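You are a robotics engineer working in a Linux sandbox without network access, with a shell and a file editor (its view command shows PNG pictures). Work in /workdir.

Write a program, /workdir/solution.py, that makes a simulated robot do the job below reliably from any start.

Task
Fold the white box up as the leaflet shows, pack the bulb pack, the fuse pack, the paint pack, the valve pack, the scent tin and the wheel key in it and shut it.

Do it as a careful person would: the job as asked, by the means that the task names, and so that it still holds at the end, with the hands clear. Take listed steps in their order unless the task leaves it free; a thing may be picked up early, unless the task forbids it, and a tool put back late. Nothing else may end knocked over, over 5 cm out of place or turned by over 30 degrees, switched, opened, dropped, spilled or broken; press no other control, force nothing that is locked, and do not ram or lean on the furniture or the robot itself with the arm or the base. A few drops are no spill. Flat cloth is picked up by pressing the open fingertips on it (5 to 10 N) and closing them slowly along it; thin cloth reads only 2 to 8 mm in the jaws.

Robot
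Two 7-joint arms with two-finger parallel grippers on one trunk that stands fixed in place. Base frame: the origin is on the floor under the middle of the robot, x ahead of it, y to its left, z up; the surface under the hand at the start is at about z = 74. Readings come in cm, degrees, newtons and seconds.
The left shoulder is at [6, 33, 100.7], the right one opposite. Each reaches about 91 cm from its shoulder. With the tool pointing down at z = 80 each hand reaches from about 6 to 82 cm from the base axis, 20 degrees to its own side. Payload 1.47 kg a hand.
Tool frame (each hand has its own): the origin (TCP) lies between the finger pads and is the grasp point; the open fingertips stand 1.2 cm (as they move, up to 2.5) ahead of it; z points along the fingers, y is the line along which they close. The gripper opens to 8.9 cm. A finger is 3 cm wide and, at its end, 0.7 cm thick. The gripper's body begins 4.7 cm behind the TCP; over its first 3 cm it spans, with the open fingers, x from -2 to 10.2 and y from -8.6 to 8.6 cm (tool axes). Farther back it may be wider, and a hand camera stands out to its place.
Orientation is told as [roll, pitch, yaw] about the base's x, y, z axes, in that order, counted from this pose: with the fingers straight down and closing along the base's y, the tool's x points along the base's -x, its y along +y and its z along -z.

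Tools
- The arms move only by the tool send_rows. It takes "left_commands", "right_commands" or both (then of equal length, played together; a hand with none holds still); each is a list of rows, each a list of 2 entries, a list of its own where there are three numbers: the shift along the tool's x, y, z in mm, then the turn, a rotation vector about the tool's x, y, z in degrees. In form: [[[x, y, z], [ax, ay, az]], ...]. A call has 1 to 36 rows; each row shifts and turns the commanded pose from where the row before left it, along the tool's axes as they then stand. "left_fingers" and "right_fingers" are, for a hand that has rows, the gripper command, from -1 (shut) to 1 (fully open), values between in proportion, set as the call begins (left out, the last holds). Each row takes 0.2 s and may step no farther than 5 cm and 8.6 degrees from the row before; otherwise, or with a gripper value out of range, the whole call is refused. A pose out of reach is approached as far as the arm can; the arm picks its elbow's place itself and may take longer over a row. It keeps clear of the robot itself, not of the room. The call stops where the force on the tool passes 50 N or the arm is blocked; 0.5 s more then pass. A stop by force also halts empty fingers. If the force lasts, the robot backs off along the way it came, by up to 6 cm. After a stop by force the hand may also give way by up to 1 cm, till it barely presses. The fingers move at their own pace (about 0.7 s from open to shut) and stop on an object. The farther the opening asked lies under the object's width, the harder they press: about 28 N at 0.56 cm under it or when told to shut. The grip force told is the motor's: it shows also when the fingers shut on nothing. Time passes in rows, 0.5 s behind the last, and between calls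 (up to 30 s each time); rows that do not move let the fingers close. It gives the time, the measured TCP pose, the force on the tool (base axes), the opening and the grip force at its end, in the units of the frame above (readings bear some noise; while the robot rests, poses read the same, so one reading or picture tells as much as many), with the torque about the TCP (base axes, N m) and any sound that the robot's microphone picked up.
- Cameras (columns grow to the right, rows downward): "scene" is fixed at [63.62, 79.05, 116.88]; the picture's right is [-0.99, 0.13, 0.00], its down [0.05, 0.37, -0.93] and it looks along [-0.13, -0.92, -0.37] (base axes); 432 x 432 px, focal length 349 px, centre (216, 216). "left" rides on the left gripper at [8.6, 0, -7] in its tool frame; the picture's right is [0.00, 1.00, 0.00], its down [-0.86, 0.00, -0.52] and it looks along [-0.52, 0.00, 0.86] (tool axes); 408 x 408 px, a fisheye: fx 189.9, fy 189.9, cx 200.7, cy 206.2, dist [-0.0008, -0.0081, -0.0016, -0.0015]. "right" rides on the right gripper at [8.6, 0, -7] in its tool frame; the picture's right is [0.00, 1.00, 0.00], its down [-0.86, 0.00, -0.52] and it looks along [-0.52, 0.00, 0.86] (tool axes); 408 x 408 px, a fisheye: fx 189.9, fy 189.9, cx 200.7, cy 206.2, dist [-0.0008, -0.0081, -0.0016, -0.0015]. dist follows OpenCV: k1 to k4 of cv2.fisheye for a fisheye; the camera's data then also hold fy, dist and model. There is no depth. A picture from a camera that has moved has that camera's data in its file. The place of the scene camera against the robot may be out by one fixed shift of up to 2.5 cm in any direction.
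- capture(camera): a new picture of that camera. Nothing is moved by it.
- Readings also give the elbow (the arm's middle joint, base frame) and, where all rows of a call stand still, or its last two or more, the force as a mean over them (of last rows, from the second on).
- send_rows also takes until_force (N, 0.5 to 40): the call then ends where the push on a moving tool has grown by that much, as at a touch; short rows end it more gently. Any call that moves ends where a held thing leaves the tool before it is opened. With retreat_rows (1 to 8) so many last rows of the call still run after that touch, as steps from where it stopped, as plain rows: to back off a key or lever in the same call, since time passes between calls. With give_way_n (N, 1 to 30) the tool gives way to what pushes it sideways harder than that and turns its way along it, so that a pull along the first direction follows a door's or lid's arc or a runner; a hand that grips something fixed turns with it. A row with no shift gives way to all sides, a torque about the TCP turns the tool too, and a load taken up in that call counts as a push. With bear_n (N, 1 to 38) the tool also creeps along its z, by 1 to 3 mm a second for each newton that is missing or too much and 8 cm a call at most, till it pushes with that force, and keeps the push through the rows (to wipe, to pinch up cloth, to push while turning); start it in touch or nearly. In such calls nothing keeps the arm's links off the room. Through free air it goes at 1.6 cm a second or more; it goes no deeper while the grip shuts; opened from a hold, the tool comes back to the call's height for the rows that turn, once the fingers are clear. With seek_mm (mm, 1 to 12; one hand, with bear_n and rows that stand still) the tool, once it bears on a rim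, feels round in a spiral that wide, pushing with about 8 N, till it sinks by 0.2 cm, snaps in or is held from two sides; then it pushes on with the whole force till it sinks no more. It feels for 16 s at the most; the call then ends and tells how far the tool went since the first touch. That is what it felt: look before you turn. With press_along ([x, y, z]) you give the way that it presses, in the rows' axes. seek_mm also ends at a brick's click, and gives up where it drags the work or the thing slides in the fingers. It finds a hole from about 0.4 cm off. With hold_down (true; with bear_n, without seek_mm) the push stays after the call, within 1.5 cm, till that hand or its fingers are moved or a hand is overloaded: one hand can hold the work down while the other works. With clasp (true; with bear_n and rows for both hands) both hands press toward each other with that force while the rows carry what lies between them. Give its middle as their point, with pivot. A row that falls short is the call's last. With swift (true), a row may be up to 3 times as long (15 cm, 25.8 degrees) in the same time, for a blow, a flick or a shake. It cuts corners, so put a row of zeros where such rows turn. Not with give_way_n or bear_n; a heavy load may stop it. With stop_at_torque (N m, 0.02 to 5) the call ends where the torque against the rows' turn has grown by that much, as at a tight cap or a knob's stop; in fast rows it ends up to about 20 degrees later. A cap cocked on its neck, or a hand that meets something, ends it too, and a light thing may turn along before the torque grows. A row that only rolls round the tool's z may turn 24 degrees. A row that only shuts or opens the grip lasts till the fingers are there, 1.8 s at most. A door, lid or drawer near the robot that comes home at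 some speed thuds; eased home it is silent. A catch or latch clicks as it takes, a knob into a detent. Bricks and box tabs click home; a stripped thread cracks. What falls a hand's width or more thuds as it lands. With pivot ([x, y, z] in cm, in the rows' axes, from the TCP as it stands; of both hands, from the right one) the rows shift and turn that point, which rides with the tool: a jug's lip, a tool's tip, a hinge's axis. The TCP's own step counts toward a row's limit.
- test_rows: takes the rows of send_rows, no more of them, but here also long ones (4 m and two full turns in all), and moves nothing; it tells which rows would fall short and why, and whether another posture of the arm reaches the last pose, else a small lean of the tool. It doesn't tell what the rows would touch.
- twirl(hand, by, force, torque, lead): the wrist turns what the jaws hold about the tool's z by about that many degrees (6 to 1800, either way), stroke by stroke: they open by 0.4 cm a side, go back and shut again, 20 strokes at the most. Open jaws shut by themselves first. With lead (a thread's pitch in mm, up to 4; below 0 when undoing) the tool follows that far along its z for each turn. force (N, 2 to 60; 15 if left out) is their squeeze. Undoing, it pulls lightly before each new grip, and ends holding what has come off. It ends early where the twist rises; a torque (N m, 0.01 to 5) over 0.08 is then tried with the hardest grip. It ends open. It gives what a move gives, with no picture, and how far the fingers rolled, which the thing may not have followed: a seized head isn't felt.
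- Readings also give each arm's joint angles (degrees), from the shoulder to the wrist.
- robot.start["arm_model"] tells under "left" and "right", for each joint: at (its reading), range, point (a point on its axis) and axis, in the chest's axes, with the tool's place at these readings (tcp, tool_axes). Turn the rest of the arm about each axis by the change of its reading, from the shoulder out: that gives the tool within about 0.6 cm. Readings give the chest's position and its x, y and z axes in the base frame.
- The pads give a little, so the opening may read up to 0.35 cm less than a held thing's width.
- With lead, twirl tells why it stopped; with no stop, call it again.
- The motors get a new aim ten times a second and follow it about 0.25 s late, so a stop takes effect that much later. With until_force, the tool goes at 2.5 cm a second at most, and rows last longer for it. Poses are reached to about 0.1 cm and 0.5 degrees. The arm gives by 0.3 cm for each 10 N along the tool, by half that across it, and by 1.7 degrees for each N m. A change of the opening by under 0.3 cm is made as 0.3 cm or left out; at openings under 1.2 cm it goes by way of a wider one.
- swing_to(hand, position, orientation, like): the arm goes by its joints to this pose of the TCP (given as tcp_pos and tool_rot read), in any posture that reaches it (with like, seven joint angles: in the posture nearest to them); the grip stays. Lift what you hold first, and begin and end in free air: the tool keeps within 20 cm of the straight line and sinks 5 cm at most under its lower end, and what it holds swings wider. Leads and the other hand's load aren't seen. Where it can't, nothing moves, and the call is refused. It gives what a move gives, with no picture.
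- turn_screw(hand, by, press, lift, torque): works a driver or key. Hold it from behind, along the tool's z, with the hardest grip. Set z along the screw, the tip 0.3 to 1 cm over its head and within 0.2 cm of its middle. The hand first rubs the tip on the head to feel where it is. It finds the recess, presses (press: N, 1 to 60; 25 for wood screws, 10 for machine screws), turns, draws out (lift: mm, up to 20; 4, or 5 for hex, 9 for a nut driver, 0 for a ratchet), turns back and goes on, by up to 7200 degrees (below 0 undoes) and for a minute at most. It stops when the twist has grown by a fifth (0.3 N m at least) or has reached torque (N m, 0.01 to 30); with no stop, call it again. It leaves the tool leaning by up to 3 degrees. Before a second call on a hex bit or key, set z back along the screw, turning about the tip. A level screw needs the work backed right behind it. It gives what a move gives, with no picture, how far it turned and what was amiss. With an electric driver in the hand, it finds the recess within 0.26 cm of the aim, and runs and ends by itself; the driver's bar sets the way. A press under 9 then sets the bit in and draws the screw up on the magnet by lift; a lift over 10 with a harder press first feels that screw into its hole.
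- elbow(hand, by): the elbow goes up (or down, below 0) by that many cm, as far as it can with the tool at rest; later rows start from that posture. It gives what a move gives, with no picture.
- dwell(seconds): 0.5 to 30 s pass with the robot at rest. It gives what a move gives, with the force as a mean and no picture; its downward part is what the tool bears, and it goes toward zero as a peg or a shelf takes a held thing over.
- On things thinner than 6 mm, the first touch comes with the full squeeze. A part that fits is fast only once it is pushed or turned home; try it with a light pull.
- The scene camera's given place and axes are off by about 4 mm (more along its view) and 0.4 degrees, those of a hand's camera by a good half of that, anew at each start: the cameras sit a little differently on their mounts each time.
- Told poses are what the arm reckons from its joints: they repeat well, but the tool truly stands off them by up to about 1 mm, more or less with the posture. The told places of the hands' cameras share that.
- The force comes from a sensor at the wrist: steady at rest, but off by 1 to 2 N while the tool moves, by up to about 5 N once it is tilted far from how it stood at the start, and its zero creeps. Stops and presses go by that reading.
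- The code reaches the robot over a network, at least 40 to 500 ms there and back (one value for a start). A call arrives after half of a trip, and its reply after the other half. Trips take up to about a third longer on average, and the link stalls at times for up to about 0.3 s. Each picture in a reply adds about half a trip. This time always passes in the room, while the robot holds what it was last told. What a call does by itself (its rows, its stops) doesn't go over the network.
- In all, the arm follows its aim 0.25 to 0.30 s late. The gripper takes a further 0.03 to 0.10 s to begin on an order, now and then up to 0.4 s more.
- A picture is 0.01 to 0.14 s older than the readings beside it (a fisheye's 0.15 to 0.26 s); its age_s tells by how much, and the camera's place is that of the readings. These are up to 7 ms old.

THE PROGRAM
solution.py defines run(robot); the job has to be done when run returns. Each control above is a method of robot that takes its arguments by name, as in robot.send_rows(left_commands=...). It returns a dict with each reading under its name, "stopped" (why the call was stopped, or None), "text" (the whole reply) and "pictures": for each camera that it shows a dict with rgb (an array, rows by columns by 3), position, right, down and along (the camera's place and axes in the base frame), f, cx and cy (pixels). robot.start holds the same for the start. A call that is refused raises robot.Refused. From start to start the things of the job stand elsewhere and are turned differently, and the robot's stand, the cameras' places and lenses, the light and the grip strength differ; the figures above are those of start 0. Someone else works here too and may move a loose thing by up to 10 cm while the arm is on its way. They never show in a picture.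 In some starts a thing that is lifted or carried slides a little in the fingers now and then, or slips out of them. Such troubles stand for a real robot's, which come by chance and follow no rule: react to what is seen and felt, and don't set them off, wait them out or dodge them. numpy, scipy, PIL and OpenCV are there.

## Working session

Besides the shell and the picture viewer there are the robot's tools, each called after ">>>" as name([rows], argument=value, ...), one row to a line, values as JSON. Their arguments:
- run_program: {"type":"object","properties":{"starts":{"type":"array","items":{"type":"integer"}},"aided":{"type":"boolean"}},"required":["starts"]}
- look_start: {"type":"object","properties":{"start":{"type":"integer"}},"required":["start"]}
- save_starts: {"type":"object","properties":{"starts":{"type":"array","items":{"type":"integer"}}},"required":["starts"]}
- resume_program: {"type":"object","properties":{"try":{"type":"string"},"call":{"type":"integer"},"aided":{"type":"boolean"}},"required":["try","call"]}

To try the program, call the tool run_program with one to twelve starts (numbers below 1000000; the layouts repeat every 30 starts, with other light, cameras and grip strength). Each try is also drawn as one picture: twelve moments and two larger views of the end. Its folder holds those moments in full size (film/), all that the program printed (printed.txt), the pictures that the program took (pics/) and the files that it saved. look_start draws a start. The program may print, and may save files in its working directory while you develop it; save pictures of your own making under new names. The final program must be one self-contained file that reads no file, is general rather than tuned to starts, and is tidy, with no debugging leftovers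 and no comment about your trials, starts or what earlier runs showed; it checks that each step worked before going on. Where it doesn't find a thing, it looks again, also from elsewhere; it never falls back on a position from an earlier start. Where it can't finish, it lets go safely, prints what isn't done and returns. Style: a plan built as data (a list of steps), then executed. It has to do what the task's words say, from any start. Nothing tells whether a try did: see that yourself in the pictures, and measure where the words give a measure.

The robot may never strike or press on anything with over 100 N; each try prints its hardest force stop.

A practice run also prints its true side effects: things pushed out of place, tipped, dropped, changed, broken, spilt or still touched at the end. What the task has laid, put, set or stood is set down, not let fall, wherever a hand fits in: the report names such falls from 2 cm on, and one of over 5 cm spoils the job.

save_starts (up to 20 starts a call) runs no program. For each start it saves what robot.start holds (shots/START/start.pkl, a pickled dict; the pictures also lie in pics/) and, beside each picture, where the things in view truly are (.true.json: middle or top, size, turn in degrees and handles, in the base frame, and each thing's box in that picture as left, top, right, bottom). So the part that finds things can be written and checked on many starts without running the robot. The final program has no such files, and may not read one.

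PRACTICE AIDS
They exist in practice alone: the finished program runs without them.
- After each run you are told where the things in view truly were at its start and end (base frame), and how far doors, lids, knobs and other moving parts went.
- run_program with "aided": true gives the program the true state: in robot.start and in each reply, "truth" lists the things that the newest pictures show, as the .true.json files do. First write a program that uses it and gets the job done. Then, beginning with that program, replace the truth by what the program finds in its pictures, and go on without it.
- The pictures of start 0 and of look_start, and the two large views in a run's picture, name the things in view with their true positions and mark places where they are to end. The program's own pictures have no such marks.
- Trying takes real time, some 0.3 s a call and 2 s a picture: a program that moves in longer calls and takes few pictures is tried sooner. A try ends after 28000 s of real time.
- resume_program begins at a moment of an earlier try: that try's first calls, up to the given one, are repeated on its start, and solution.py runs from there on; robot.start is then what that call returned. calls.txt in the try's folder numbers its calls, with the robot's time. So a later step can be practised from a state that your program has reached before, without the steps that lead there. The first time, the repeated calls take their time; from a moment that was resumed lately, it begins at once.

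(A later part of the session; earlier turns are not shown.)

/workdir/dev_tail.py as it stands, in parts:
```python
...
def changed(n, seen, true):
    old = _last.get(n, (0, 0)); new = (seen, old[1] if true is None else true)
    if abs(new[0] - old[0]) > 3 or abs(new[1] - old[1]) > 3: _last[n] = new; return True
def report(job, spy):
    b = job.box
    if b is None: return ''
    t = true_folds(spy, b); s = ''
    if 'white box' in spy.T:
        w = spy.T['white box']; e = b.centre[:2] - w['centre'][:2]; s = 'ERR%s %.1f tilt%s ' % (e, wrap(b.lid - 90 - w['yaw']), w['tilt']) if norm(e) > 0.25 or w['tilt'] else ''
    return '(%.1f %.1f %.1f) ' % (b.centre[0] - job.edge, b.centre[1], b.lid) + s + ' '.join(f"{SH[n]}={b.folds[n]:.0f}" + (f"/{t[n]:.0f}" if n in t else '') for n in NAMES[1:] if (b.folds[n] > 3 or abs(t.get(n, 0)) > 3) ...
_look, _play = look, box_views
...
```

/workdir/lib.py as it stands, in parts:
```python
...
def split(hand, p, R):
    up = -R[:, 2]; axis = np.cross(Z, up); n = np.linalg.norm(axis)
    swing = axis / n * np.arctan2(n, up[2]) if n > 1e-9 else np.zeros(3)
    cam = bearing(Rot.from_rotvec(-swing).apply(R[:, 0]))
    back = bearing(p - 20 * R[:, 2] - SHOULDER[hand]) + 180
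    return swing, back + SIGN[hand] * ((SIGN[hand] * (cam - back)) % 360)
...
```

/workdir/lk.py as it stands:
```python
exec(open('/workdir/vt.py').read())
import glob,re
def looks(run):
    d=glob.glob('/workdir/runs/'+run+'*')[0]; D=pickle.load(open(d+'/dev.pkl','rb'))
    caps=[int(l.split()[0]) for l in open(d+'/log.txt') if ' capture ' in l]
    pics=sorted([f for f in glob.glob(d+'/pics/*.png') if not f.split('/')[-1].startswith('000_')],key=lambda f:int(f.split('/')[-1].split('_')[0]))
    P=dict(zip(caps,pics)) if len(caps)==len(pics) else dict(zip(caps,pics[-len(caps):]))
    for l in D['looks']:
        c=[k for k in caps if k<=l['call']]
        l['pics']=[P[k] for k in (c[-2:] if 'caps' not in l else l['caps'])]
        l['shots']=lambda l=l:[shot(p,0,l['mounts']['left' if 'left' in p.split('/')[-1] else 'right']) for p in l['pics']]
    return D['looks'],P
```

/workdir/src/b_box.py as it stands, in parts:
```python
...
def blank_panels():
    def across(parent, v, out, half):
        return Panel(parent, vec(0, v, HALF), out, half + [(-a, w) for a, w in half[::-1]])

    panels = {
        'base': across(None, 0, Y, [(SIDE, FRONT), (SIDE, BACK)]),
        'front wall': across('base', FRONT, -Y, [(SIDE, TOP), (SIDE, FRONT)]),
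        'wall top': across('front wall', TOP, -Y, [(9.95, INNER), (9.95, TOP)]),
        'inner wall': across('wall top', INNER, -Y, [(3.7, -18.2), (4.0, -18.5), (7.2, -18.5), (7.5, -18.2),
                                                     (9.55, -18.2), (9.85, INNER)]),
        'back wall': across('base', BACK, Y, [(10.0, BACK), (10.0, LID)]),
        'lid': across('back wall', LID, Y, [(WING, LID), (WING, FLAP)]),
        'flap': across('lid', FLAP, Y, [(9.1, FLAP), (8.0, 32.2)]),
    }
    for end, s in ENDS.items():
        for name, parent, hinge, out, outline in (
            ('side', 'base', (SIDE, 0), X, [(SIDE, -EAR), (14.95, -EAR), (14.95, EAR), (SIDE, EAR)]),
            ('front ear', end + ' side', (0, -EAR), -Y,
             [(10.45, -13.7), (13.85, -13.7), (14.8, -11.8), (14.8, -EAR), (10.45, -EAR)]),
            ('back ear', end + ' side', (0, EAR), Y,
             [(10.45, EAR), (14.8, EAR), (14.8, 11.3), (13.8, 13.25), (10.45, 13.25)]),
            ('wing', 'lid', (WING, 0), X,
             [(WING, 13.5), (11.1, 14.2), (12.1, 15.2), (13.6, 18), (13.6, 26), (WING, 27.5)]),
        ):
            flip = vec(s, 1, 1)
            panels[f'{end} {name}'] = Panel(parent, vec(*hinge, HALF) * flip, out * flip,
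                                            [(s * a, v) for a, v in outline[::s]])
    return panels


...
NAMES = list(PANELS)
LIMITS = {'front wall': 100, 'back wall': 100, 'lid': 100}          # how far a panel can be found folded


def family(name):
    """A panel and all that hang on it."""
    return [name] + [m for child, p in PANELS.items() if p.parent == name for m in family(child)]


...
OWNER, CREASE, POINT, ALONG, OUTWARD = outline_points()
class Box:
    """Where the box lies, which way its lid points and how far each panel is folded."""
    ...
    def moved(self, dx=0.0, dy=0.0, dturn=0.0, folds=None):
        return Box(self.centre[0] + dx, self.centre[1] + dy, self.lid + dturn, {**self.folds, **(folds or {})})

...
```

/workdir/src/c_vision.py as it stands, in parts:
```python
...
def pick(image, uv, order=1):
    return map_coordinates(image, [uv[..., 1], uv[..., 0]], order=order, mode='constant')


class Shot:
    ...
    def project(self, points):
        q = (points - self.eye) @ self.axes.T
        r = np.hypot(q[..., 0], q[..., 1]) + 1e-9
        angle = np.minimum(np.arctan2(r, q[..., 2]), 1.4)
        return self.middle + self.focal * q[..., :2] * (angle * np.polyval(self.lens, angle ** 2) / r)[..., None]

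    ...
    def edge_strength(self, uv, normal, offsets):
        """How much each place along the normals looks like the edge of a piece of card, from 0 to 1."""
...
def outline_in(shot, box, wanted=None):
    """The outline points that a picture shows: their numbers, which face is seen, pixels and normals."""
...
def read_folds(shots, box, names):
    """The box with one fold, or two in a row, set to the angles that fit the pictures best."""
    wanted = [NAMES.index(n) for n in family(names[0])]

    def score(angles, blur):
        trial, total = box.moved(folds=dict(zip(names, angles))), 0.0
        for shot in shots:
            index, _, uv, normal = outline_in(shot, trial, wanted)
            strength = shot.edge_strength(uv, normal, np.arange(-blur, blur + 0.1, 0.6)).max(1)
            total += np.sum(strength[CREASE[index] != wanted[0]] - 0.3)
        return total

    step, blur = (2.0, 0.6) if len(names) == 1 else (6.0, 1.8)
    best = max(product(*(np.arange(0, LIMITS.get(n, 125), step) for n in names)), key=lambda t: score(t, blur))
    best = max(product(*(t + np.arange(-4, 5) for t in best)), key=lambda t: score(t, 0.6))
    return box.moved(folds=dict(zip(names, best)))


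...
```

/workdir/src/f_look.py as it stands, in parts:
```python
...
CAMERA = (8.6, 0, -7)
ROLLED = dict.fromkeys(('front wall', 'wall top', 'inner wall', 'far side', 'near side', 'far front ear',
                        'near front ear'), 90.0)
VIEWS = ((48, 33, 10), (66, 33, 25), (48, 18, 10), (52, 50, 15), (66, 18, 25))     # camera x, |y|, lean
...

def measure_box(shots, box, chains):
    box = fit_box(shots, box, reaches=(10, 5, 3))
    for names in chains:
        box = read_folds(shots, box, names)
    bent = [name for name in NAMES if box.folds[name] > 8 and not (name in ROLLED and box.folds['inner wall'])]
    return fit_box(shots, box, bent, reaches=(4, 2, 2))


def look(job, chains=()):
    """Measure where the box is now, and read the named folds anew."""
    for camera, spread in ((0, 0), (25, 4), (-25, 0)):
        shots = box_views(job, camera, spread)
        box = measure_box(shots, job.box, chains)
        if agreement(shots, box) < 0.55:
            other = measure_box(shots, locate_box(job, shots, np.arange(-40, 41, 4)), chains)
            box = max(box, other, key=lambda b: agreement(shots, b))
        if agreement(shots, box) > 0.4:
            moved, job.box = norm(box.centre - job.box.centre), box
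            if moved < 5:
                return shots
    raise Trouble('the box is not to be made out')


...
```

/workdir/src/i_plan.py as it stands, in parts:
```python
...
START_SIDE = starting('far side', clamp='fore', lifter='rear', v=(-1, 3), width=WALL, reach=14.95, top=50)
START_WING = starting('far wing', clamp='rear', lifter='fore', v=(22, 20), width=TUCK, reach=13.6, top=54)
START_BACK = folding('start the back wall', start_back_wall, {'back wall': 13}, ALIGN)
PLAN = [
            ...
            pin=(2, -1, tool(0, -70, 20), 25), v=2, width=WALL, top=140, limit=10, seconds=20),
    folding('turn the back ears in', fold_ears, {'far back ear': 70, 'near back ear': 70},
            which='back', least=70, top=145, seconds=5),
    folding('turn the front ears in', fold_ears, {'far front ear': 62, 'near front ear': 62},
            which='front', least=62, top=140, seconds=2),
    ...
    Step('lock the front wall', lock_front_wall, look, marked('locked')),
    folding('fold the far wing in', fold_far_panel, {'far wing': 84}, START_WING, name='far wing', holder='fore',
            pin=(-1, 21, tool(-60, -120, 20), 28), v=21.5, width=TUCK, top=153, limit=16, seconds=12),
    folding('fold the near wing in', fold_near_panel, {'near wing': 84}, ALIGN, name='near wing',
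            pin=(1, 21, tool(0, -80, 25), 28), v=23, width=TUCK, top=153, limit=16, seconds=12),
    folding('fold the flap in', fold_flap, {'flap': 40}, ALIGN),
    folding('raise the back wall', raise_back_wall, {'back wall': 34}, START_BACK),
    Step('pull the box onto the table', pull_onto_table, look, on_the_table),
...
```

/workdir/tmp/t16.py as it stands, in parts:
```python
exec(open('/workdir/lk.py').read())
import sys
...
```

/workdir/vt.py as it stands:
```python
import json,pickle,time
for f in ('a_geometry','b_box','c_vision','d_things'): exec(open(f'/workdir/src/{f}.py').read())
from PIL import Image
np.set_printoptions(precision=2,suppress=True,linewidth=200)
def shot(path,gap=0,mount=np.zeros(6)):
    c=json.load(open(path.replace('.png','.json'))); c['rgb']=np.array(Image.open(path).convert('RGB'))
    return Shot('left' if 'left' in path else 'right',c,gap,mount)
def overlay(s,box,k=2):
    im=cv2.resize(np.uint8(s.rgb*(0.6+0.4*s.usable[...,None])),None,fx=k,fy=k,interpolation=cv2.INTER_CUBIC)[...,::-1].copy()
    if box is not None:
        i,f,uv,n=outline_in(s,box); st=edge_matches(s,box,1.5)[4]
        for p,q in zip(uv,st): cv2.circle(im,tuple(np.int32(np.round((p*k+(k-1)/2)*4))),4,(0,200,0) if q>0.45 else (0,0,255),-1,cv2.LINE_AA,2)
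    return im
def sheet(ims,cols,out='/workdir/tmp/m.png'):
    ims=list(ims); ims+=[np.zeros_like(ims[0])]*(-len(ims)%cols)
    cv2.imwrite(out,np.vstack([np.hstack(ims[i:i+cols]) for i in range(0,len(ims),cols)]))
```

```bash
cd /workdir; for s in 31 44 49; do echo == $s; cut -c1-170 runs/052_start$s/notes.txt | tail -9; done; for s in 33 34 35; do echo == $s; grep -B1 -A1 -E '!!|TROUBLE' runs/052_start$s/notes.txt | grep -v click | cut -c1-200; done
```

```text
== 31
[2 c44 t83] true up the cameras (6.0 -8.8 449.6) 
[3 c56 t117] start the far side ag0.91 (6.2 -8.9 449.8) fS=16
[3 c74 t170] fold the far side up ag0.81 (6.0 -8.7 449.7) fS=82
[4 c90 t221] fold the near side u ag0.80 (6.2 -8.8 449.8) nS=115/83
[5 c106 t267] turn the back ears i ag0.84 (6.2 -8.8 449.8) fS=78 fBE=80 nS=114/79
[5 c118 t309] turn the back ears i ag0.82 (6.2 -8.8 449.7) 
[5 c130 t348] turn the back ears i ag0.81 (6.2 -8.7 449.7) 
[5 c142 t388] turn the back ears i ag0.81 (6.3 -8.7 449.7) 
FAILED at 5 turn the back ears in
== 44
[2 c57 t102] true up the cameras (6.3 9.1 269.0) 
[3 c69 t134] start the far side ag0.81 (6.5 9.0 268.8) fS=18
[3 c85 t184] fold the far side up ag0.74 (6.4 9.0 268.7) fS=81
[4 c100 t233] fold the near side u ag0.66 (6.5 9.0 268.9) nS=115/83
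[5 c115 t274] turn the back ears i ag0.70 (6.5 9.1 268.9) fBE=5 nS=116/79
[5 c130 t338] turn the back ears i ag0.69 (6.5 9.1 269.1) ERR[ 0.22 -0.13] 0.1 tilt0 fS=77
[5 c145 t401] turn the back ears i ag0.67 (6.5 9.1 269.2) 
[5 c160 t463] turn the back ears i ag0.65 (6.6 9.1 269.3) fBE=86 nS=114/75
FAILED at 5 turn the back ears in
== 49
[2 c85 t158] true up the cameras (6.5 -9.0 90.3) 
[3 c97 t192] start the far side ag0.79 (6.6 -9.0 90.6) fS=16
[3 c114 t246] fold the far side up ag0.74 (6.5 -8.9 90.6) fS=82
[4 c129 t295] fold the near side u ag0.76 (6.6 -9.0 90.5) nS=115/82
[5 c144 t339] turn the back ears i ag0.78 (6.6 -9.0 90.6) fBE=81 nS=114/77
[5 c155 t377] turn the back ears i ag0.73 (6.6 -9.1 90.5) 
[5 c166 t415] turn the back ears i ag0.72 (6.5 -9.1 90.5) 
[5 c177 t453] turn the back ears i ag0.71 (6.5 -9.2 90.5) 
FAILED at 5 turn the back ears in
== 33
[0 c10 t16] find the box and the (18.5 -5.6 105.2) ERR[0.31 0.03] 0.2 tilt0 
  TROUBLE at 17: the bulb pack is not in the grip
[1 c19 t37] make room for the fo (18.5 -5.6 105.2) ERR[0.31 0.03] 0.2 tilt0 
--
[9 c249 t546] roll the front wall  ag0.71 (6.2 -7.9 89.9) FW=90/90 WT=90/76 IW=90/103 fS=90 fFE=90/90 nS=90 nFE=90/90
[10 c262 t566] lock the front wall ag0.59 (6.4 -7.8 89.8) WT=90/90 IW=90/90 fS=90/89 nS=90/89 nBE=81/83
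== 34
[9 c201 t455] roll the front wall  ag0.77 (6.1 -8.0 88.9) FW=90/90 WT=90/78 IW=90/101 fS=90 fFE=90/90 nS=90 nFE=90/90
[10 c212 t472] lock the front wall ag0.66 (6.3 -7.8 88.8) WT=90/89 IW=90/90 fS=90/89 nS=90/89 nBE=77/81
--
[16 c339 t768] pack the bulb pack ag0.65 (11.6 -9.0 90.0) fW=91/90 in:b
  TROUBLE at 344: the fingers met something at the fuse pack
[17 c358 t795] pack the fuse pack ag0.64 (11.5 -9.0 89.9)  in:b
== 35
[0 c13 t26] find the box and the (18.2 -8.7 126.4) 
  TROUBLE at 44: the bulb pack is not in the grip
[1 c46 t104] make room for the fo (18.2 -8.7 126.4) 
--
[8 c235 t615] lay the blank along  ag0.82 (5.9 -9.1 89.8) 
  !! 242 stopped in row 8 (right hand): the force on the tool passed its limit at 50 N (the readings are from after the stop); the commanded pose is now the measured one
  TROUBLE at 242: the arm was stopped: stopped in row 8 (right hand): the force on the tool passed its limit at 50 N (the readings are from after the stop); the commanded pose is now the measured one
[8 c247 t643] raise the front wall ag0.82 (6.0 -9.0 89.2) FW=4/0
--
[9 c285 t745] roll the front wall  ag0.78 (6.0 -8.0 88.4) FW=90/90 WT=90/77 IW=90/102 fS=90 fFE=90/90 nS=90 nFE=90/90
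[10 c296 t767] lock the front wall ag0.67 (6.1 -7.9 88.5) WT=90/89 IW=90/90 fS=90/89 nS=90/89 nBE=79/82
```

```bash
cd /workdir && cat > tmp/t17.py <<'E'
exec(open('/workdir/lk.py').read())
ims=[]
for run in ('052_start31','052_start44','052_start49'):
    L,P=looks(run); l=[l for l in L if l['step']==4][-1]; S=l['shots'](); b=Box(*l['after'])
    wanted=[NAMES.index(n) for n in family('near side')]
    for s in S:
        sc=[]
        for a in range(70,124,3):
            idx,_,uv,n=outline_in(s,b.moved(folds={'near side':a}),wanted)
            sc.append(np.sum(s.edge_strength(uv,n,np.arange(-.6,.7,.6)).max(1)[CREASE[idx]!=wanted[0]]-0.3))
        print(run,s.hand,np.round(sc).astype(int))
    ims.append(overlay(S[0],b,2)[100:700,100:800]); ims.append(overlay(S[0],None,2)[100:700,100:800])
print(list(range(70,124,3)))
sheet(ims[:4],2)
E
python tmp/t17.py
```

```text
052_start31 right [-5  2  6 11 14 11  1 -2  0  2  0 -2  1 10 12 10  8  0]
052_start31 left [-7 -2  6 10 12 10  1 -2  0  1  2  1  3 12 14 12 12  6]
052_start44 left [-8 -1  6 11 12  9  0 -7 -6 -4 -3 -3 -2 -1  4 -1  1 -1]
052_start44 right [-11  -8  -8  -4   5   5   1  -2   1   2   3   3   4  10  13  11  10   5]
052_start49 right [ 0  3  4  9  9  4 -3 -4 -2 -1 -2 -3 -1  8  9  7  6 -1]
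052_start49 left [-6 -3  5 11 11 10  0 -1  1  3  3  2  4 13 15 14 13  6]
[70, 73, 76, 79, 82, 85, 88, 91, 94, 97, 100, 103, 106, 109, 112, 115, 118, 121]
```

View /workdir/tmp/m.png

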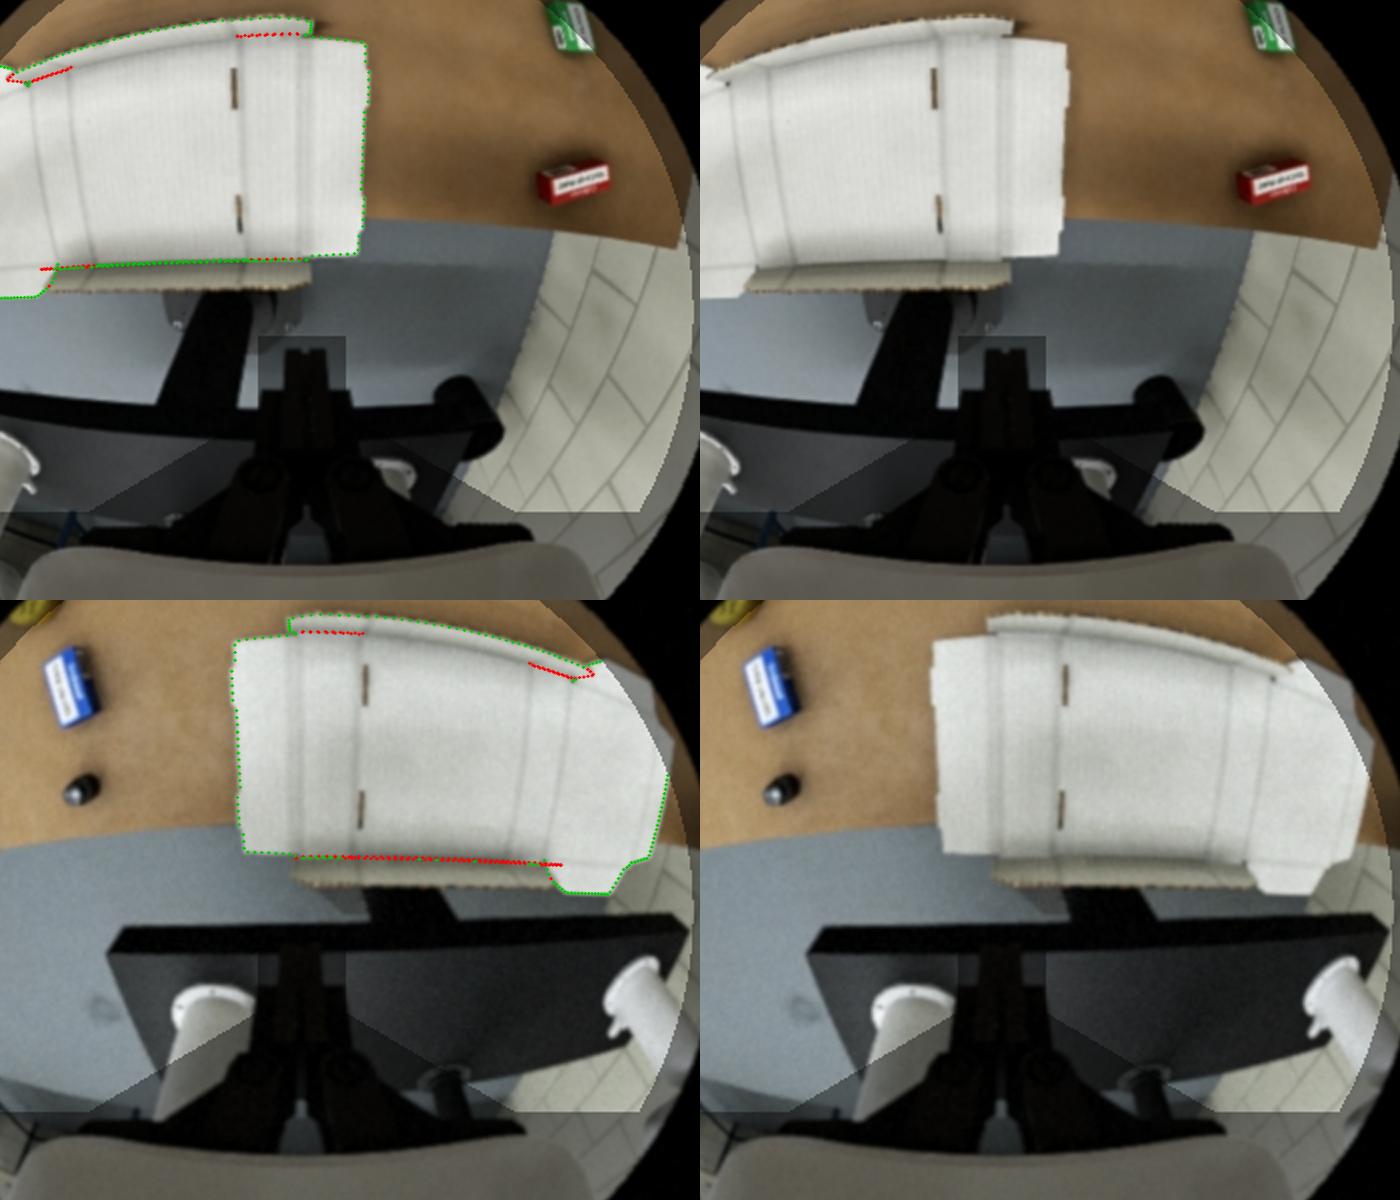

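```bash
cd /workdir && python - <<'E'
def sub(f, a, b):
    s = open('src/' + f).read(); assert s.count(a) == 1, (f, a, s.count(a)); open('src/' + f, 'w').write(s.replace(a, b))
sub('b_box.py',"LIMITS = {'front wall': 100, 'back wall': 100, 'lid': 100}          # how far a panel can be found folded\n","STEEPEST = 100                                 # no crease stays folded farther\n")
sub('c_vision.py',"np.arange(0, LIMITS.get(n, 125), step) for n in names","np.arange(0, STEEPEST, step) for _ in names")
E
cat > tmp/reg.py <<'E'
exec(open('/workdir/lk.py').read())
import sys
from multiprocessing import Pool
s=open('/workdir/src/f_look.py').read(); exec(s[s.index('ROLLED ='):s.index('VIEWS')]); exec(s[s.index('def measure_box'):s.index('def look(')])
CH={'fold the far side':[('far side',)],'fold the near side':[('near side',)],'turn the back':[('far back ear',),('near back ear',)],'turn the front':[('far front ear',),('near front ear',)],'crease':[('front wall','wall top')],'raise the front':[('front wall','wall top')],'fold the far wing':[('far wing',)],'fold the near wing':[('near wing',)],'fold the flap':[('flap',)],'start the back':[('back wall',)],'raise the back':[('back wall',)],'shut':[('back wall','lid')]}
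def one(run):
    L,P=looks(run); out=[]; fix={}
    for l in L:
        ch=[c for k,c in CH.items() if l['what'].startswith(k)]
        if not ch or (ONLY and l['step'] not in ONLY): continue
        b=Box(*l['before']).moved(folds={k:v for k,v in fix.items() if l['before'][3][k]>104}); b=measure_box(l['shots'](),b,ch[0]); fix=b.folds
        out.append(f"{l['step']}:"+','.join(f"{b.folds[n]:.0f}"+(f"/{l['truth'][n]:.0f}" if n in l['truth'] else '') for c in ch[0] for n in c))
    return run+' '+' '.join(out)
ONLY=[int(a) for a in sys.argv[1:] if a.isdigit() and len(a)<3]
runs=[d.split('/')[-1] for a in sys.argv[1:] if len(a)>=3 for d in sorted(glob.glob('/workdir/runs/'+a+'*'))]
with Pool(2) as p:
    for r in p.imap(one,runs): print(r,flush=True)
E
export OMP_NUM_THREADS=1; time python tmp/reg.py 052
```

```text
052_start30 3:83 4:82/82 5:82,84 6:76/79,75/76 7:1/0,55/56 8:49/48,55/52 11:95 12:87 13:54 14:20/20 14:42 22:88,94/95
052_start31 3:82 4:83/83 5:80,79 5:81,79 5:80,80 5:80,79
052_start32 3:83 4:82/82 5:84,88 6:76/76,77/78 7:3/-0,53/55 8:43/42,52/52 11:92 12:86 13:57 14:20/20 14:42 22:88,93/95
052_start33 3:82 4:83/83 5:81,82 6:77/79,76/78 7:2/0,54/57 8:49/48,56/52 11:93 12:89 13:53 14:19 14:42 22:89,94/95
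052_start34 3:83 4:82/82 5:80,78 6:75/77,78/79 7:1/0,55/56 8:43/43,45/52 11:91 12:88 13:53 14:20/20 14:41 22:88,94/94
052_start35 3:82 4:84/84 5:82,80 6:78/80,77/79 7:3/0,53/57 8:4/0,52/57 8:52/51,54/52 11:90 12:89 13:53 14:95 14:23/23 14:42 22:87,95/95
052_start44 3:81 4:83/83 5:4,84 5:86,87 5:4,88 5:86,87
052_start49 3:82 4:82/82 5:81,81 5:81,83 5:81,83 5:81,83
real	0m30.192s
user	0m56.832s
sys	0m0.345s
```

```bash
cd /workdir && grep -E '^\[1[34]' runs/052_start35/notes.txt; cat > tmp/t18.py <<'E'
exec(open('/workdir/lk.py').read())
def curve(S,b,name,angles):
    wanted=[NAMES.index(n) for n in family(name)]
    for s in S:
        sc=[]
        for a in angles:
            idx,_,uv,n=outline_in(s,b.moved(folds={name:a}),wanted)
            sc.append(np.sum(s.edge_strength(uv,n,np.arange(-.6,.7,.6)).max(1)[CREASE[idx]!=wanted[0]]-0.3) if len(idx) else 0)
        print(s.hand,np.round(sc).astype(int))
ims=[]
L,P=looks('052_start44'); l=[l for l in L if l['step']==5][0]; S=l['shots'](); b=Box(*l['after']); curve(S,b,'far back ear',range(0,100,3))
ims+=[overlay(s,b.moved(folds={'far back ear':86}),2)[0:500,50:750] for s in S]
L,P=looks('052_start35'); l=[l for l in L if l['step']==14][0]; S=l['shots'](); b=Box(*l['after']); curve(S,b,'back wall',range(0,100,3)); print(l['truth'])
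ims+=[overlay(s,b,2)[0:500,50:750] for s in S]
sheet(ims,2)
E
python tmp/t18.py
```

```text
[13 c373 t979] fold the flap in ag0.63 (6.3 -9.8 90.9) FL=53
[14 c387 t1021] start the back wall ag0.68 (8.5 -10.1 69.5) fW=87
[14 c400 t1050] lay the blank along  ag0.65 (5.9 -8.9 84.4) fW=91
[14 c412 t1075] lay the blank along  ag0.62 (6.3 -9.0 88.6) 
[14 c425 t1102] lay the blank along  ag0.64 (5.9 -9.0 90.0) 
[14 c439 t1142] start the back wall ag0.59 (6.0 -8.9 89.8) BW=23/23 FL=54/55 nBE=82/82
[14 c451 t1181] raise the back wall ag0.66 (5.9 -8.9 89.7) BW=42 nBE=85/85 nW=85/90
left [-2 -2 -2 -2 -3 -3 -4 -4 -4 -4 -3 -3 -3 -3 -3 -2 -3 -2 -2 -2 -2 -2 -2 -2 -2 -1 -1 -1 -1 -1 -1 -1 -1 -2]
right [ 2  3  3  2  1  1  0  0  0  0  0 -2 -1 -1 -1 -1 -1 -2 -2 -1 -1 -1 -1 -2 -2 -2 -1  0  1  1  0 -2 -2 -2]
right [13 10  4  2  0 -1 -2 -2 -3 -3 -4 -4 -4 -4 -5 -5 -5 -6 -6 -6 -6 -6 -6 -7 -7 -5 -5 -5 -4 -3 -2 -1 -3 -5]
left [44 39 34 24 14 11 10 11 11  5  3  2 -3 -3 -3 -5 -7 -9 -6 -8 -8 -6 -5 -8 -6 -3  9  1 10  4  5  4  3  8]
{'front wall': 89.4, 'wall top': 89.3, 'inner wall': 89.8, 'far side': 89.2, 'far front ear': 89.6, 'near side': 89.2, 'near front ear': 89.6, 'near back ear': 81.5}
```

View /workdir/tmp/m.png

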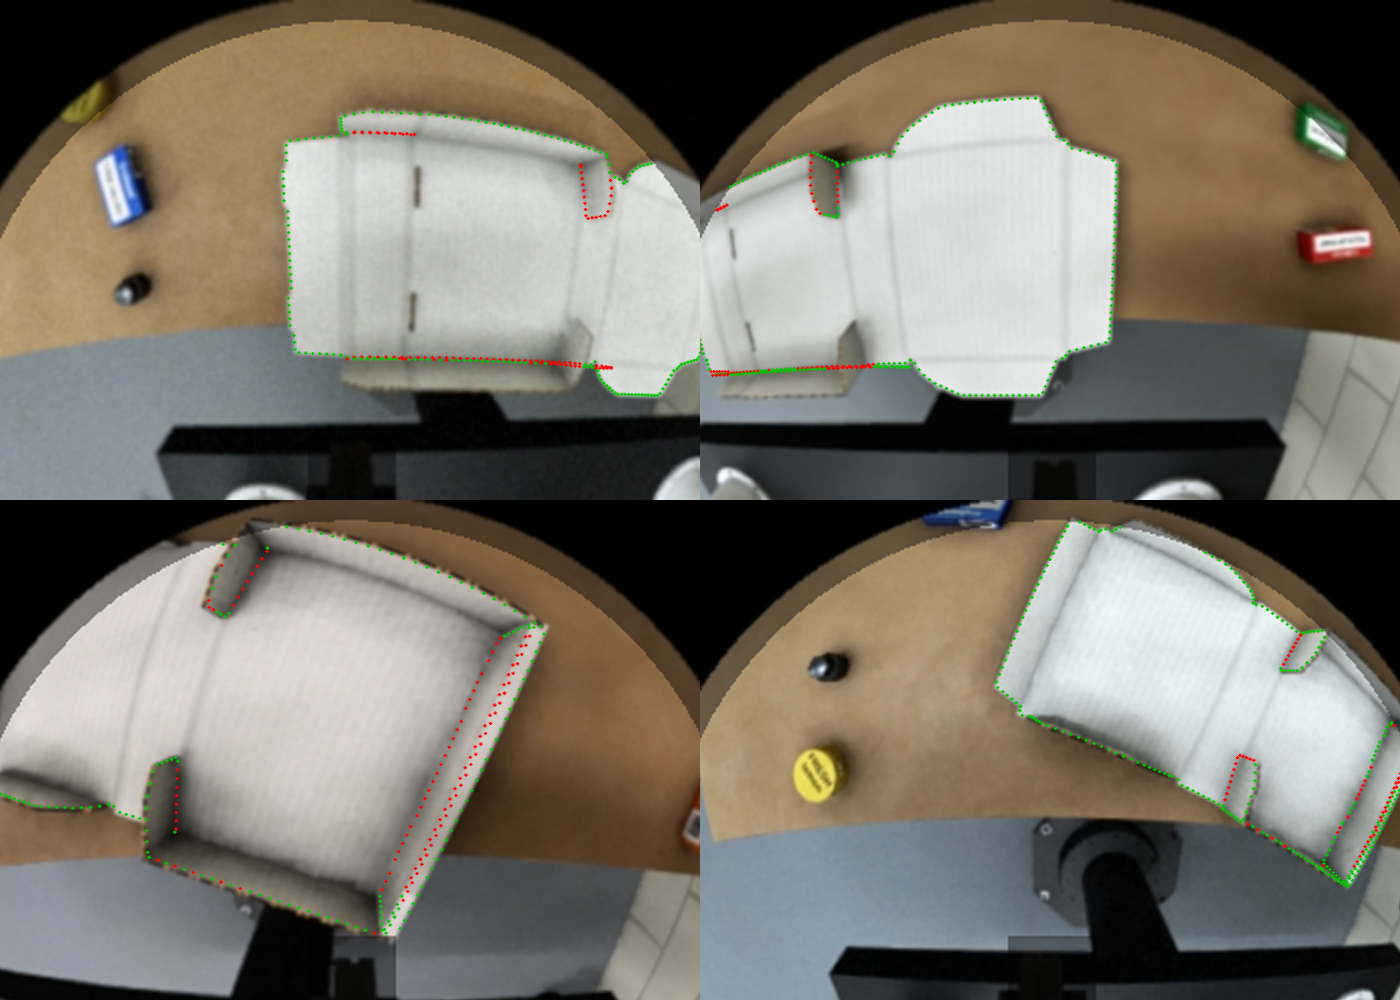

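```bash
cd /workdir && cat > tmp/t19.py <<'E'
exec(open('/workdir/lk.py').read())
import sys
from multiprocessing import Pool
def strength(s,uv,normal,offsets,step,k):
    places=uv[:,None]+normal[:,None]*offsets[:,None]; st=normal[:,None]*step
    light,warmth=(pick(im,places+st)-pick(im,places-st) for im in (s.light,s.warmth))
    raw=np.maximum(0.6*np.abs(light)+1.5*np.where((warmth>0)|(light>0),warmth,0),0)
    return raw/(raw+k)
VAR=[(0.9,.15,.3),(1.5,.15,.3),(1.5,.1,.3),(0.9,.07,.3),(1.5,.07,.4),(1.5,.07,.5),(0.9,.04,.45),(1.5,.04,.55)]
def one(run):
    L,P=looks(run); out=[]
    for step in (4,5,6):
        ls=[l for l in L if l['step']==step and not l['what'].startswith('lay')]
        if not ls: continue
        l=ls[0]; S=l['shots'](); b=Box(*l['after'])
        if b.folds['near side']>100: b=b.moved(folds={'near side':l['truth'].get('near side',80)})
        for name in ('far back ear','near back ear','far front ear','near front ear'):
            folded=step>=(5 if 'back' in name else 6); wanted=[NAMES.index(name)]; A=np.arange(0,100,2); sc=np.zeros((len(VAR),len(A)))
            for j,a in enumerate(A):
                for s in S:
                    idx,_,uv,n=outline_in(s,b.moved(folds={name:a}),wanted)
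                    for i,(st,k,th) in enumerate(VAR):
                        if len(idx): sc[i,j]+=np.sum(strength(s,uv,n,np.arange(-.6,.7,.6),st,k).max(1)[CREASE[idx]!=wanted[0]]-th)
            good=(A>=70) if folded else (A<60)
            out.append((run,step,name,folded,sc[:,good].max(1)-sc[:,~good].max(1)))
    return out
runs=[d.split('/')[-1] for a in ('049','052') for d in sorted(glob.glob('/workdir/runs/'+a+'*'))]
with Pool(2) as p: R=sum(p.map(one,runs),[])
for name in ('far back ear','near back ear','far front ear','near front ear'):
    for f in (True,False):
        M=np.array([r[4] for r in R if r[2]==name and r[3]==f]); print(name,f,len(M),'min',M.min(0).round(1),'med',np.median(M,0).round(1))
E
export OMP_NUM_THREADS=1; time python tmp/t19.py
```

```text
far back ear True 21 min [-0.7 -1.3 -1.  -0.2 -0.7 -0.7  0.3 -0.2] med [3.4 2.7 3.  4.9 3.4 3.4 4.7 3.8]
far back ear False 12 min [12.9 13.9 14.5 14.5 14.7 14.7 13.9 13.8] med [14.  14.6 15.3 15.8 15.9 16.3 16.1 15.8]
near back ear True 21 min [0.4 1.  1.1 2.4 1.2 1.2 2.3 1.2] med [4.2 4.6 5.5 6.  6.  6.  6.7 5.8]
near back ear False 12 min [10.5 12.  13.6 13.7 14.4 14.4 14.7 14.5] med [13.5 14.3 15.9 17.  16.6 16.6 17.8 16.5]
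far front ear True 9 min [1.9 1.7 2.  2.7 2.1 1.7 2.6 1.5] med [2.8 3.  3.9 5.  3.8 2.6 4.7 3. ]
far front ear False 24 min [4.9 3.9 3.1 3.4 3.2 4.1 3.  3.2] med [6.8 6.  5.  5.2 4.9 5.9 4.9 4.5]
near front ear True 9 min [2.3 1.6 1.3 2.8 1.1 1.1 2.4 0.8] med [4.  3.8 4.1 5.  4.3 4.3 5.  4.4]
near front ear False 24 min [2.5 2.4 2.2 2.5 2.1 2.4 2.3 1.5] med [7.3 7.7 8.1 8.3 8.4 8.6 8.5 8.1]
real	0m11.295s
user	0m21.291s
sys	0m0.206s
```

```bash
cd /workdir && cat > lg.sh <<'E'
#!/bin/bash
# lg.sh run from to [j]
awk -v a=$2 -v b=$3 '($1+0>=a && $1+0<=b)' /workdir/runs/$1*/log.txt | if [ -z "$4" ]; then sed 's/ ## .*//'; else cat; fi | sed 's/stopped in row \([0-9]*\)[^:]*: the force on the tool changed.*got/touch\1/; s/; the commanded pose is now the measured one//' | cut -c1-${W:-230}
E
chmod +x lg.sh; ./lg.sh 052_start35 235 244; ./lg.sh 052_start35 248 256;  echo; ./lg.sh 052_start35 373 384; ./lg.sh 052_start35 426 436; ls runs/052_start35/film | head -20
```

```text
235 capture {'camera': 'left'}
236 t=619 l p[37.84, 17.92, 100.0] F[-0.1, 0.2, -0.1] g0.0/22.7 | r* p[32.81, -32.54, 87.96] F[-0.9, -1.1, 0.4] g0.0/22.8 
237 t=622 l* p[42.66, -6.51, 83.03] F[0.2, 0.1, 0.1] g0.0/22.5 | r p[32.85, -32.5, 87.99] F[-1.1, -1.1, 0.3] g0.0/22.7 
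238 t=626 l* p[42.71, -6.49, 76.87] F[0.3, -0.2, 0.4] g0.0/22.8 | r p[32.84, -32.5, 87.99] F[-1.0, -1.1, 0.4] g0.0/23.6 touch2
239 t=628 l* p[42.62, -6.47, 76.64] F[-0.5, -0.4, 20.6] g0.0/22.5 | r p[32.82, -32.5, 88.0] F[-1.0, -1.0, 0.6] g0.0/23.1 
240 t=630 l* p[42.62, -6.45, 76.62] F[-1.5, 0.9, 30.2] g0.0/22.9 | r p[32.81, -32.49, 88.0] F[-0.9, -1.0, 0.5] g0.0/22.7 
241 t=632 l p[42.63, -6.45, 76.62] F[-2.0, 1.3, 30.9] g0.0/22.2 | r* p[32.84, -30.73, 73.9] F[-0.9, -1.1, 0.6] g0.0/23.3 
242 t=634 l p[42.67, -6.28, 76.77] F[-0.6, 1.9, 4.0] g0.0/22.7 | r* p[32.91, -23.82, 74.2] F[-1.2, -2.4, 1.9] g0.0/23.0 stopped in row 8 (right hand): the force on the tool passed its limit at 50 N (the readings are from after the
243 t=637 l p[42.68, -6.4, 76.77] F[0.1, 0.5, 3.4] g0.0/22.7 | r* p[32.88, -32.26, 85.9] F[-0.8, -1.2, 0.6] g0.0/22.3 
244 t=640 l* p[42.46, -6.58, 85.4] F[0.1, -0.6, -0.3] g0.0/22.4 | r p[32.91, -32.23, 85.88] F[-0.9, -1.2, 0.6] g0.0/22.5 
248 t=649 l p[37.67, 17.78, 99.86] F[-0.1, 0.0, -0.4] g0.0/22.9 | r* p[32.61, -32.25, 87.99] F[-0.8, -1.3, 0.5] g0.0/22.3 
249 t=653 l* p[42.59, -6.55, 82.93] F[0.1, -0.2, 0.0] g0.0/22.3 | r p[32.67, -32.22, 88.03] F[-0.8, -1.2, 0.4] g0.0/23.4 
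250 t=657 l* p[42.66, -6.56, 76.83] F[0.5, -0.4, 1.6] g0.0/22.0 | r p[32.67, -32.22, 88.03] F[-0.9, -1.3, 0.5] g0.0/22.5 touch2
251 t=659 l* p[42.62, -6.52, 76.63] F[0.0, -1.4, 21.5] g0.0/21.8 | r p[32.64, -32.22, 88.04] F[-0.9, -1.2, 0.4] g0.0/23.0 
252 t=660 l* p[42.61, -6.51, 76.62] F[-0.3, -0.7, 28.6] g0.0/22.3 | r p[32.64, -32.22, 88.04] F[-0.9, -1.2, 0.5] g0.0/22.2 
253 t=662 l p[42.62, -6.51, 76.62] F[-0.3, -0.7, 28.5] g0.0/22.5 | r* p[32.63, -30.55, 73.92] F[-0.9, -1.2, 0.7] g0.0/22.6 
254 t=669 l p[42.64, -6.32, 76.63] F[0.0, 2.1, 29.8] g0.0/22.1 | r* p[41.12, -19.42, 79.43] F[-2.6, -5.1, -0.7] g0.0/22.9 
255 t=683 l p[42.64, -6.32, 76.63] F[0.3, 2.2, 29.5] g0.0/22.2 | r p[41.15, -19.37, 79.44] F[-2.1, -4.2, -0.9] g0.0/22.8 
256 t=686 l p[42.64, -6.32, 76.63] F[0.2, 2.7, 29.8] g0.0/22.2 | r* p[41.09, -26.92, 83.68] F[-1.2, -1.1, 0.5] g0.0/22.5 

373 capture {'camera': 'left'}
374 t=985 l* p[24.57, 12.03, 87.08] F[-0.1, 0.5, -2.1] g0.0/22.4 | r p[36.89, -11.53, 90.99] F[0.1, -0.7, 0.0] g0.0/21.8 
375 t=988 l p[24.6, 12.04, 87.1] F[0.2, 0.2, -2.0] g0.0/22.5 | r* p[41.7, -7.34, 83.01] F[-0.8, -0.8, 0.2] g0.0/21.8 
376 t=992 l p[24.59, 12.04, 87.1] F[0.3, 0.3, -2.1] g0.0/22.7 | r* p[41.67, -7.31, 76.69] F[-0.3, -1.4, 1.6] g0.0/21.6 touch2
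377 t=994 l p[24.56, 12.04, 87.11] F[0.1, 0.2, -2.1] g0.0/22.5 | r* p[41.56, -7.33, 76.55] F[-3.7, -1.9, 26.9] g0.0/21.6 
378 t=996 l* p[31.14, 5.22, 72.87] F[0.2, 0.3, -2.1] g0.0/22.2 | r p[41.56, -7.33, 76.55] F[-3.9, -2.1, 27.1] g0.0/21.9 
379 t=1001 l* p[31.19, 2.95, 79.16] F[-0.1, -0.1, -1.9] g0.0/22.7 | r p[41.57, -7.33, 76.55] F[-3.2, -2.0, 26.5] g0.0/21.1 
380 t=1007 l p[31.2, 2.98, 79.14] F[0.0, -0.2, -2.1] g0.0/23.1 | r p[41.58, -7.33, 76.55] F[-3.1, -1.6, 26.5] g0.0/21.3 
381 t=1010 l* p[22.54, 10.0, 93.11] F[0.1, -0.3, -1.9] g0.0/23.0 | r p[41.59, -7.32, 76.55] F[-3.0, -1.8, 26.4] g0.0/21.4 
382 t=1012 l p[22.59, 9.97, 93.11] F[0.2, -0.3, -1.6] g0.0/22.4 | r* p[41.52, -7.29, 84.49] F[-1.0, 0.0, 0.2] g0.0/21.7 
383 t=1015 l* p[37.62, 17.17, 100.07] F[-0.4, -0.2, -0.5] g0.0/22.4 | r* p[37.1, -11.86, 90.95] F[0.1, -0.9, 0.2] g0.0/21.6 
384 capture {'camera': 'right'}
426 t=1107 l* p[24.55, 12.99, 87.02] F[0.0, -0.1, -2.1] g0.0/22.6 | r p[36.84, -10.99, 90.95] F[0.1, -1.1, 0.1] g0.0/21.8 
427 t=1110 l p[24.59, 13.0, 87.06] F[0.1, 0.1, -1.8] g0.0/22.5 | r* p[41.37, -6.53, 82.94] F[-1.0, -1.3, 0.3] g0.0/21.5 
428 t=1114 l p[24.59, 12.99, 87.06] F[0.1, 0.1, -2.0] g0.0/22.1 | r* p[41.34, -6.53, 76.69] F[-1.2, -1.9, 1.7] g0.0/21.8 touch2
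429 t=1115 l p[24.56, 12.99, 87.07] F[0.0, -0.3, -2.1] g0.0/22.6 | r* p[41.29, -6.56, 76.55] F[-1.9, -1.3, 23.3] g0.0/21.5 
430 t=1118 l* p[31.1, 6.2, 72.8] F[0.0, 0.3, -2.5] g0.0/22.8 | r p[41.29, -6.56, 76.54] F[-2.7, -1.2, 24.4] g0.0/21.8 
431 t=1122 l* p[30.99, 3.72, 79.21] F[-3.4, 2.4, -4.8] g0.0/21.4 | r p[41.31, -6.56, 76.54] F[-1.9, -1.2, 23.8] g0.0/21.7 
432 t=1128 l p[31.01, 3.67, 79.24] F[-2.5, 2.9, -3.2] g0.0/22.2 | r p[41.33, -6.57, 76.55] F[-1.7, -1.2, 23.8] g0.0/22.3 
433 t=1132 l* p[22.55, 10.96, 93.02] F[0.4, -0.1, -2.2] g0.0/22.3 | r p[41.33, -6.57, 76.54] F[-2.0, -1.9, 24.3] g0.0/21.6 
434 t=1133 l p[22.58, 10.96, 93.03] F[-0.1, 0.0, -2.0] g0.0/22.3 | r* p[41.31, -6.5, 84.58] F[-0.6, -1.1, 0.7] g0.0/21.5 
435 t=1136 l* p[37.7, 18.1, 100.05] F[-0.4, -0.1, -0.9] g0.0/22.2 | r* p[36.79, -10.92, 91.06] F[0.0, -0.9, 0.2] g0.0/22.0 
436 capture {'camera': 'right'}
00_0s.png
01_53s.png
02_87s.png
03_141s.png
04_231s.png
05_329s.png
06_554s.png
07_724s.png
08_895s.png
09_1107s.png
10_1306s.png
11_1563s.png
```

```bash
cd /workdir && cat > tmp/t20.py <<'E'
exec(open('/workdir/lk.py').read())
L,P=looks('052_start31'); l=L[2]; s=l['shots']()[0]
im=np.uint8(255*(np.array(Image.open(l['pics'][0]).convert('RGB'))/255)**0.45)[...,::-1]
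k=5; im=cv2.resize(im,None,fx=k,fy=k,interpolation=cv2.INTER_CUBIC)
cam=np.array([8.6,0,-7]); ax=np.array([[0,1,0],[-.857,0,-.515],[-.515,0,.857]])
s.eye,s.axes=cam,ax
for sb in range(0,9):
    for w in range(-6,7):
        uv=s.project(np.array([1.3,w,2.48-sb]))*k+2
        cv2.circle(im,tuple(np.int32(uv)),2,(0,255,0) if w else (0,0,255),-1)
        if w==-3: cv2.putText(im,str(sb),tuple(np.int32(uv)),0,0.5,(0,255,255))
cv2.imwrite('tmp/m.png',im[1000:1700,500:1500])
E
python tmp/t20.py
```

```text
(no output)
```

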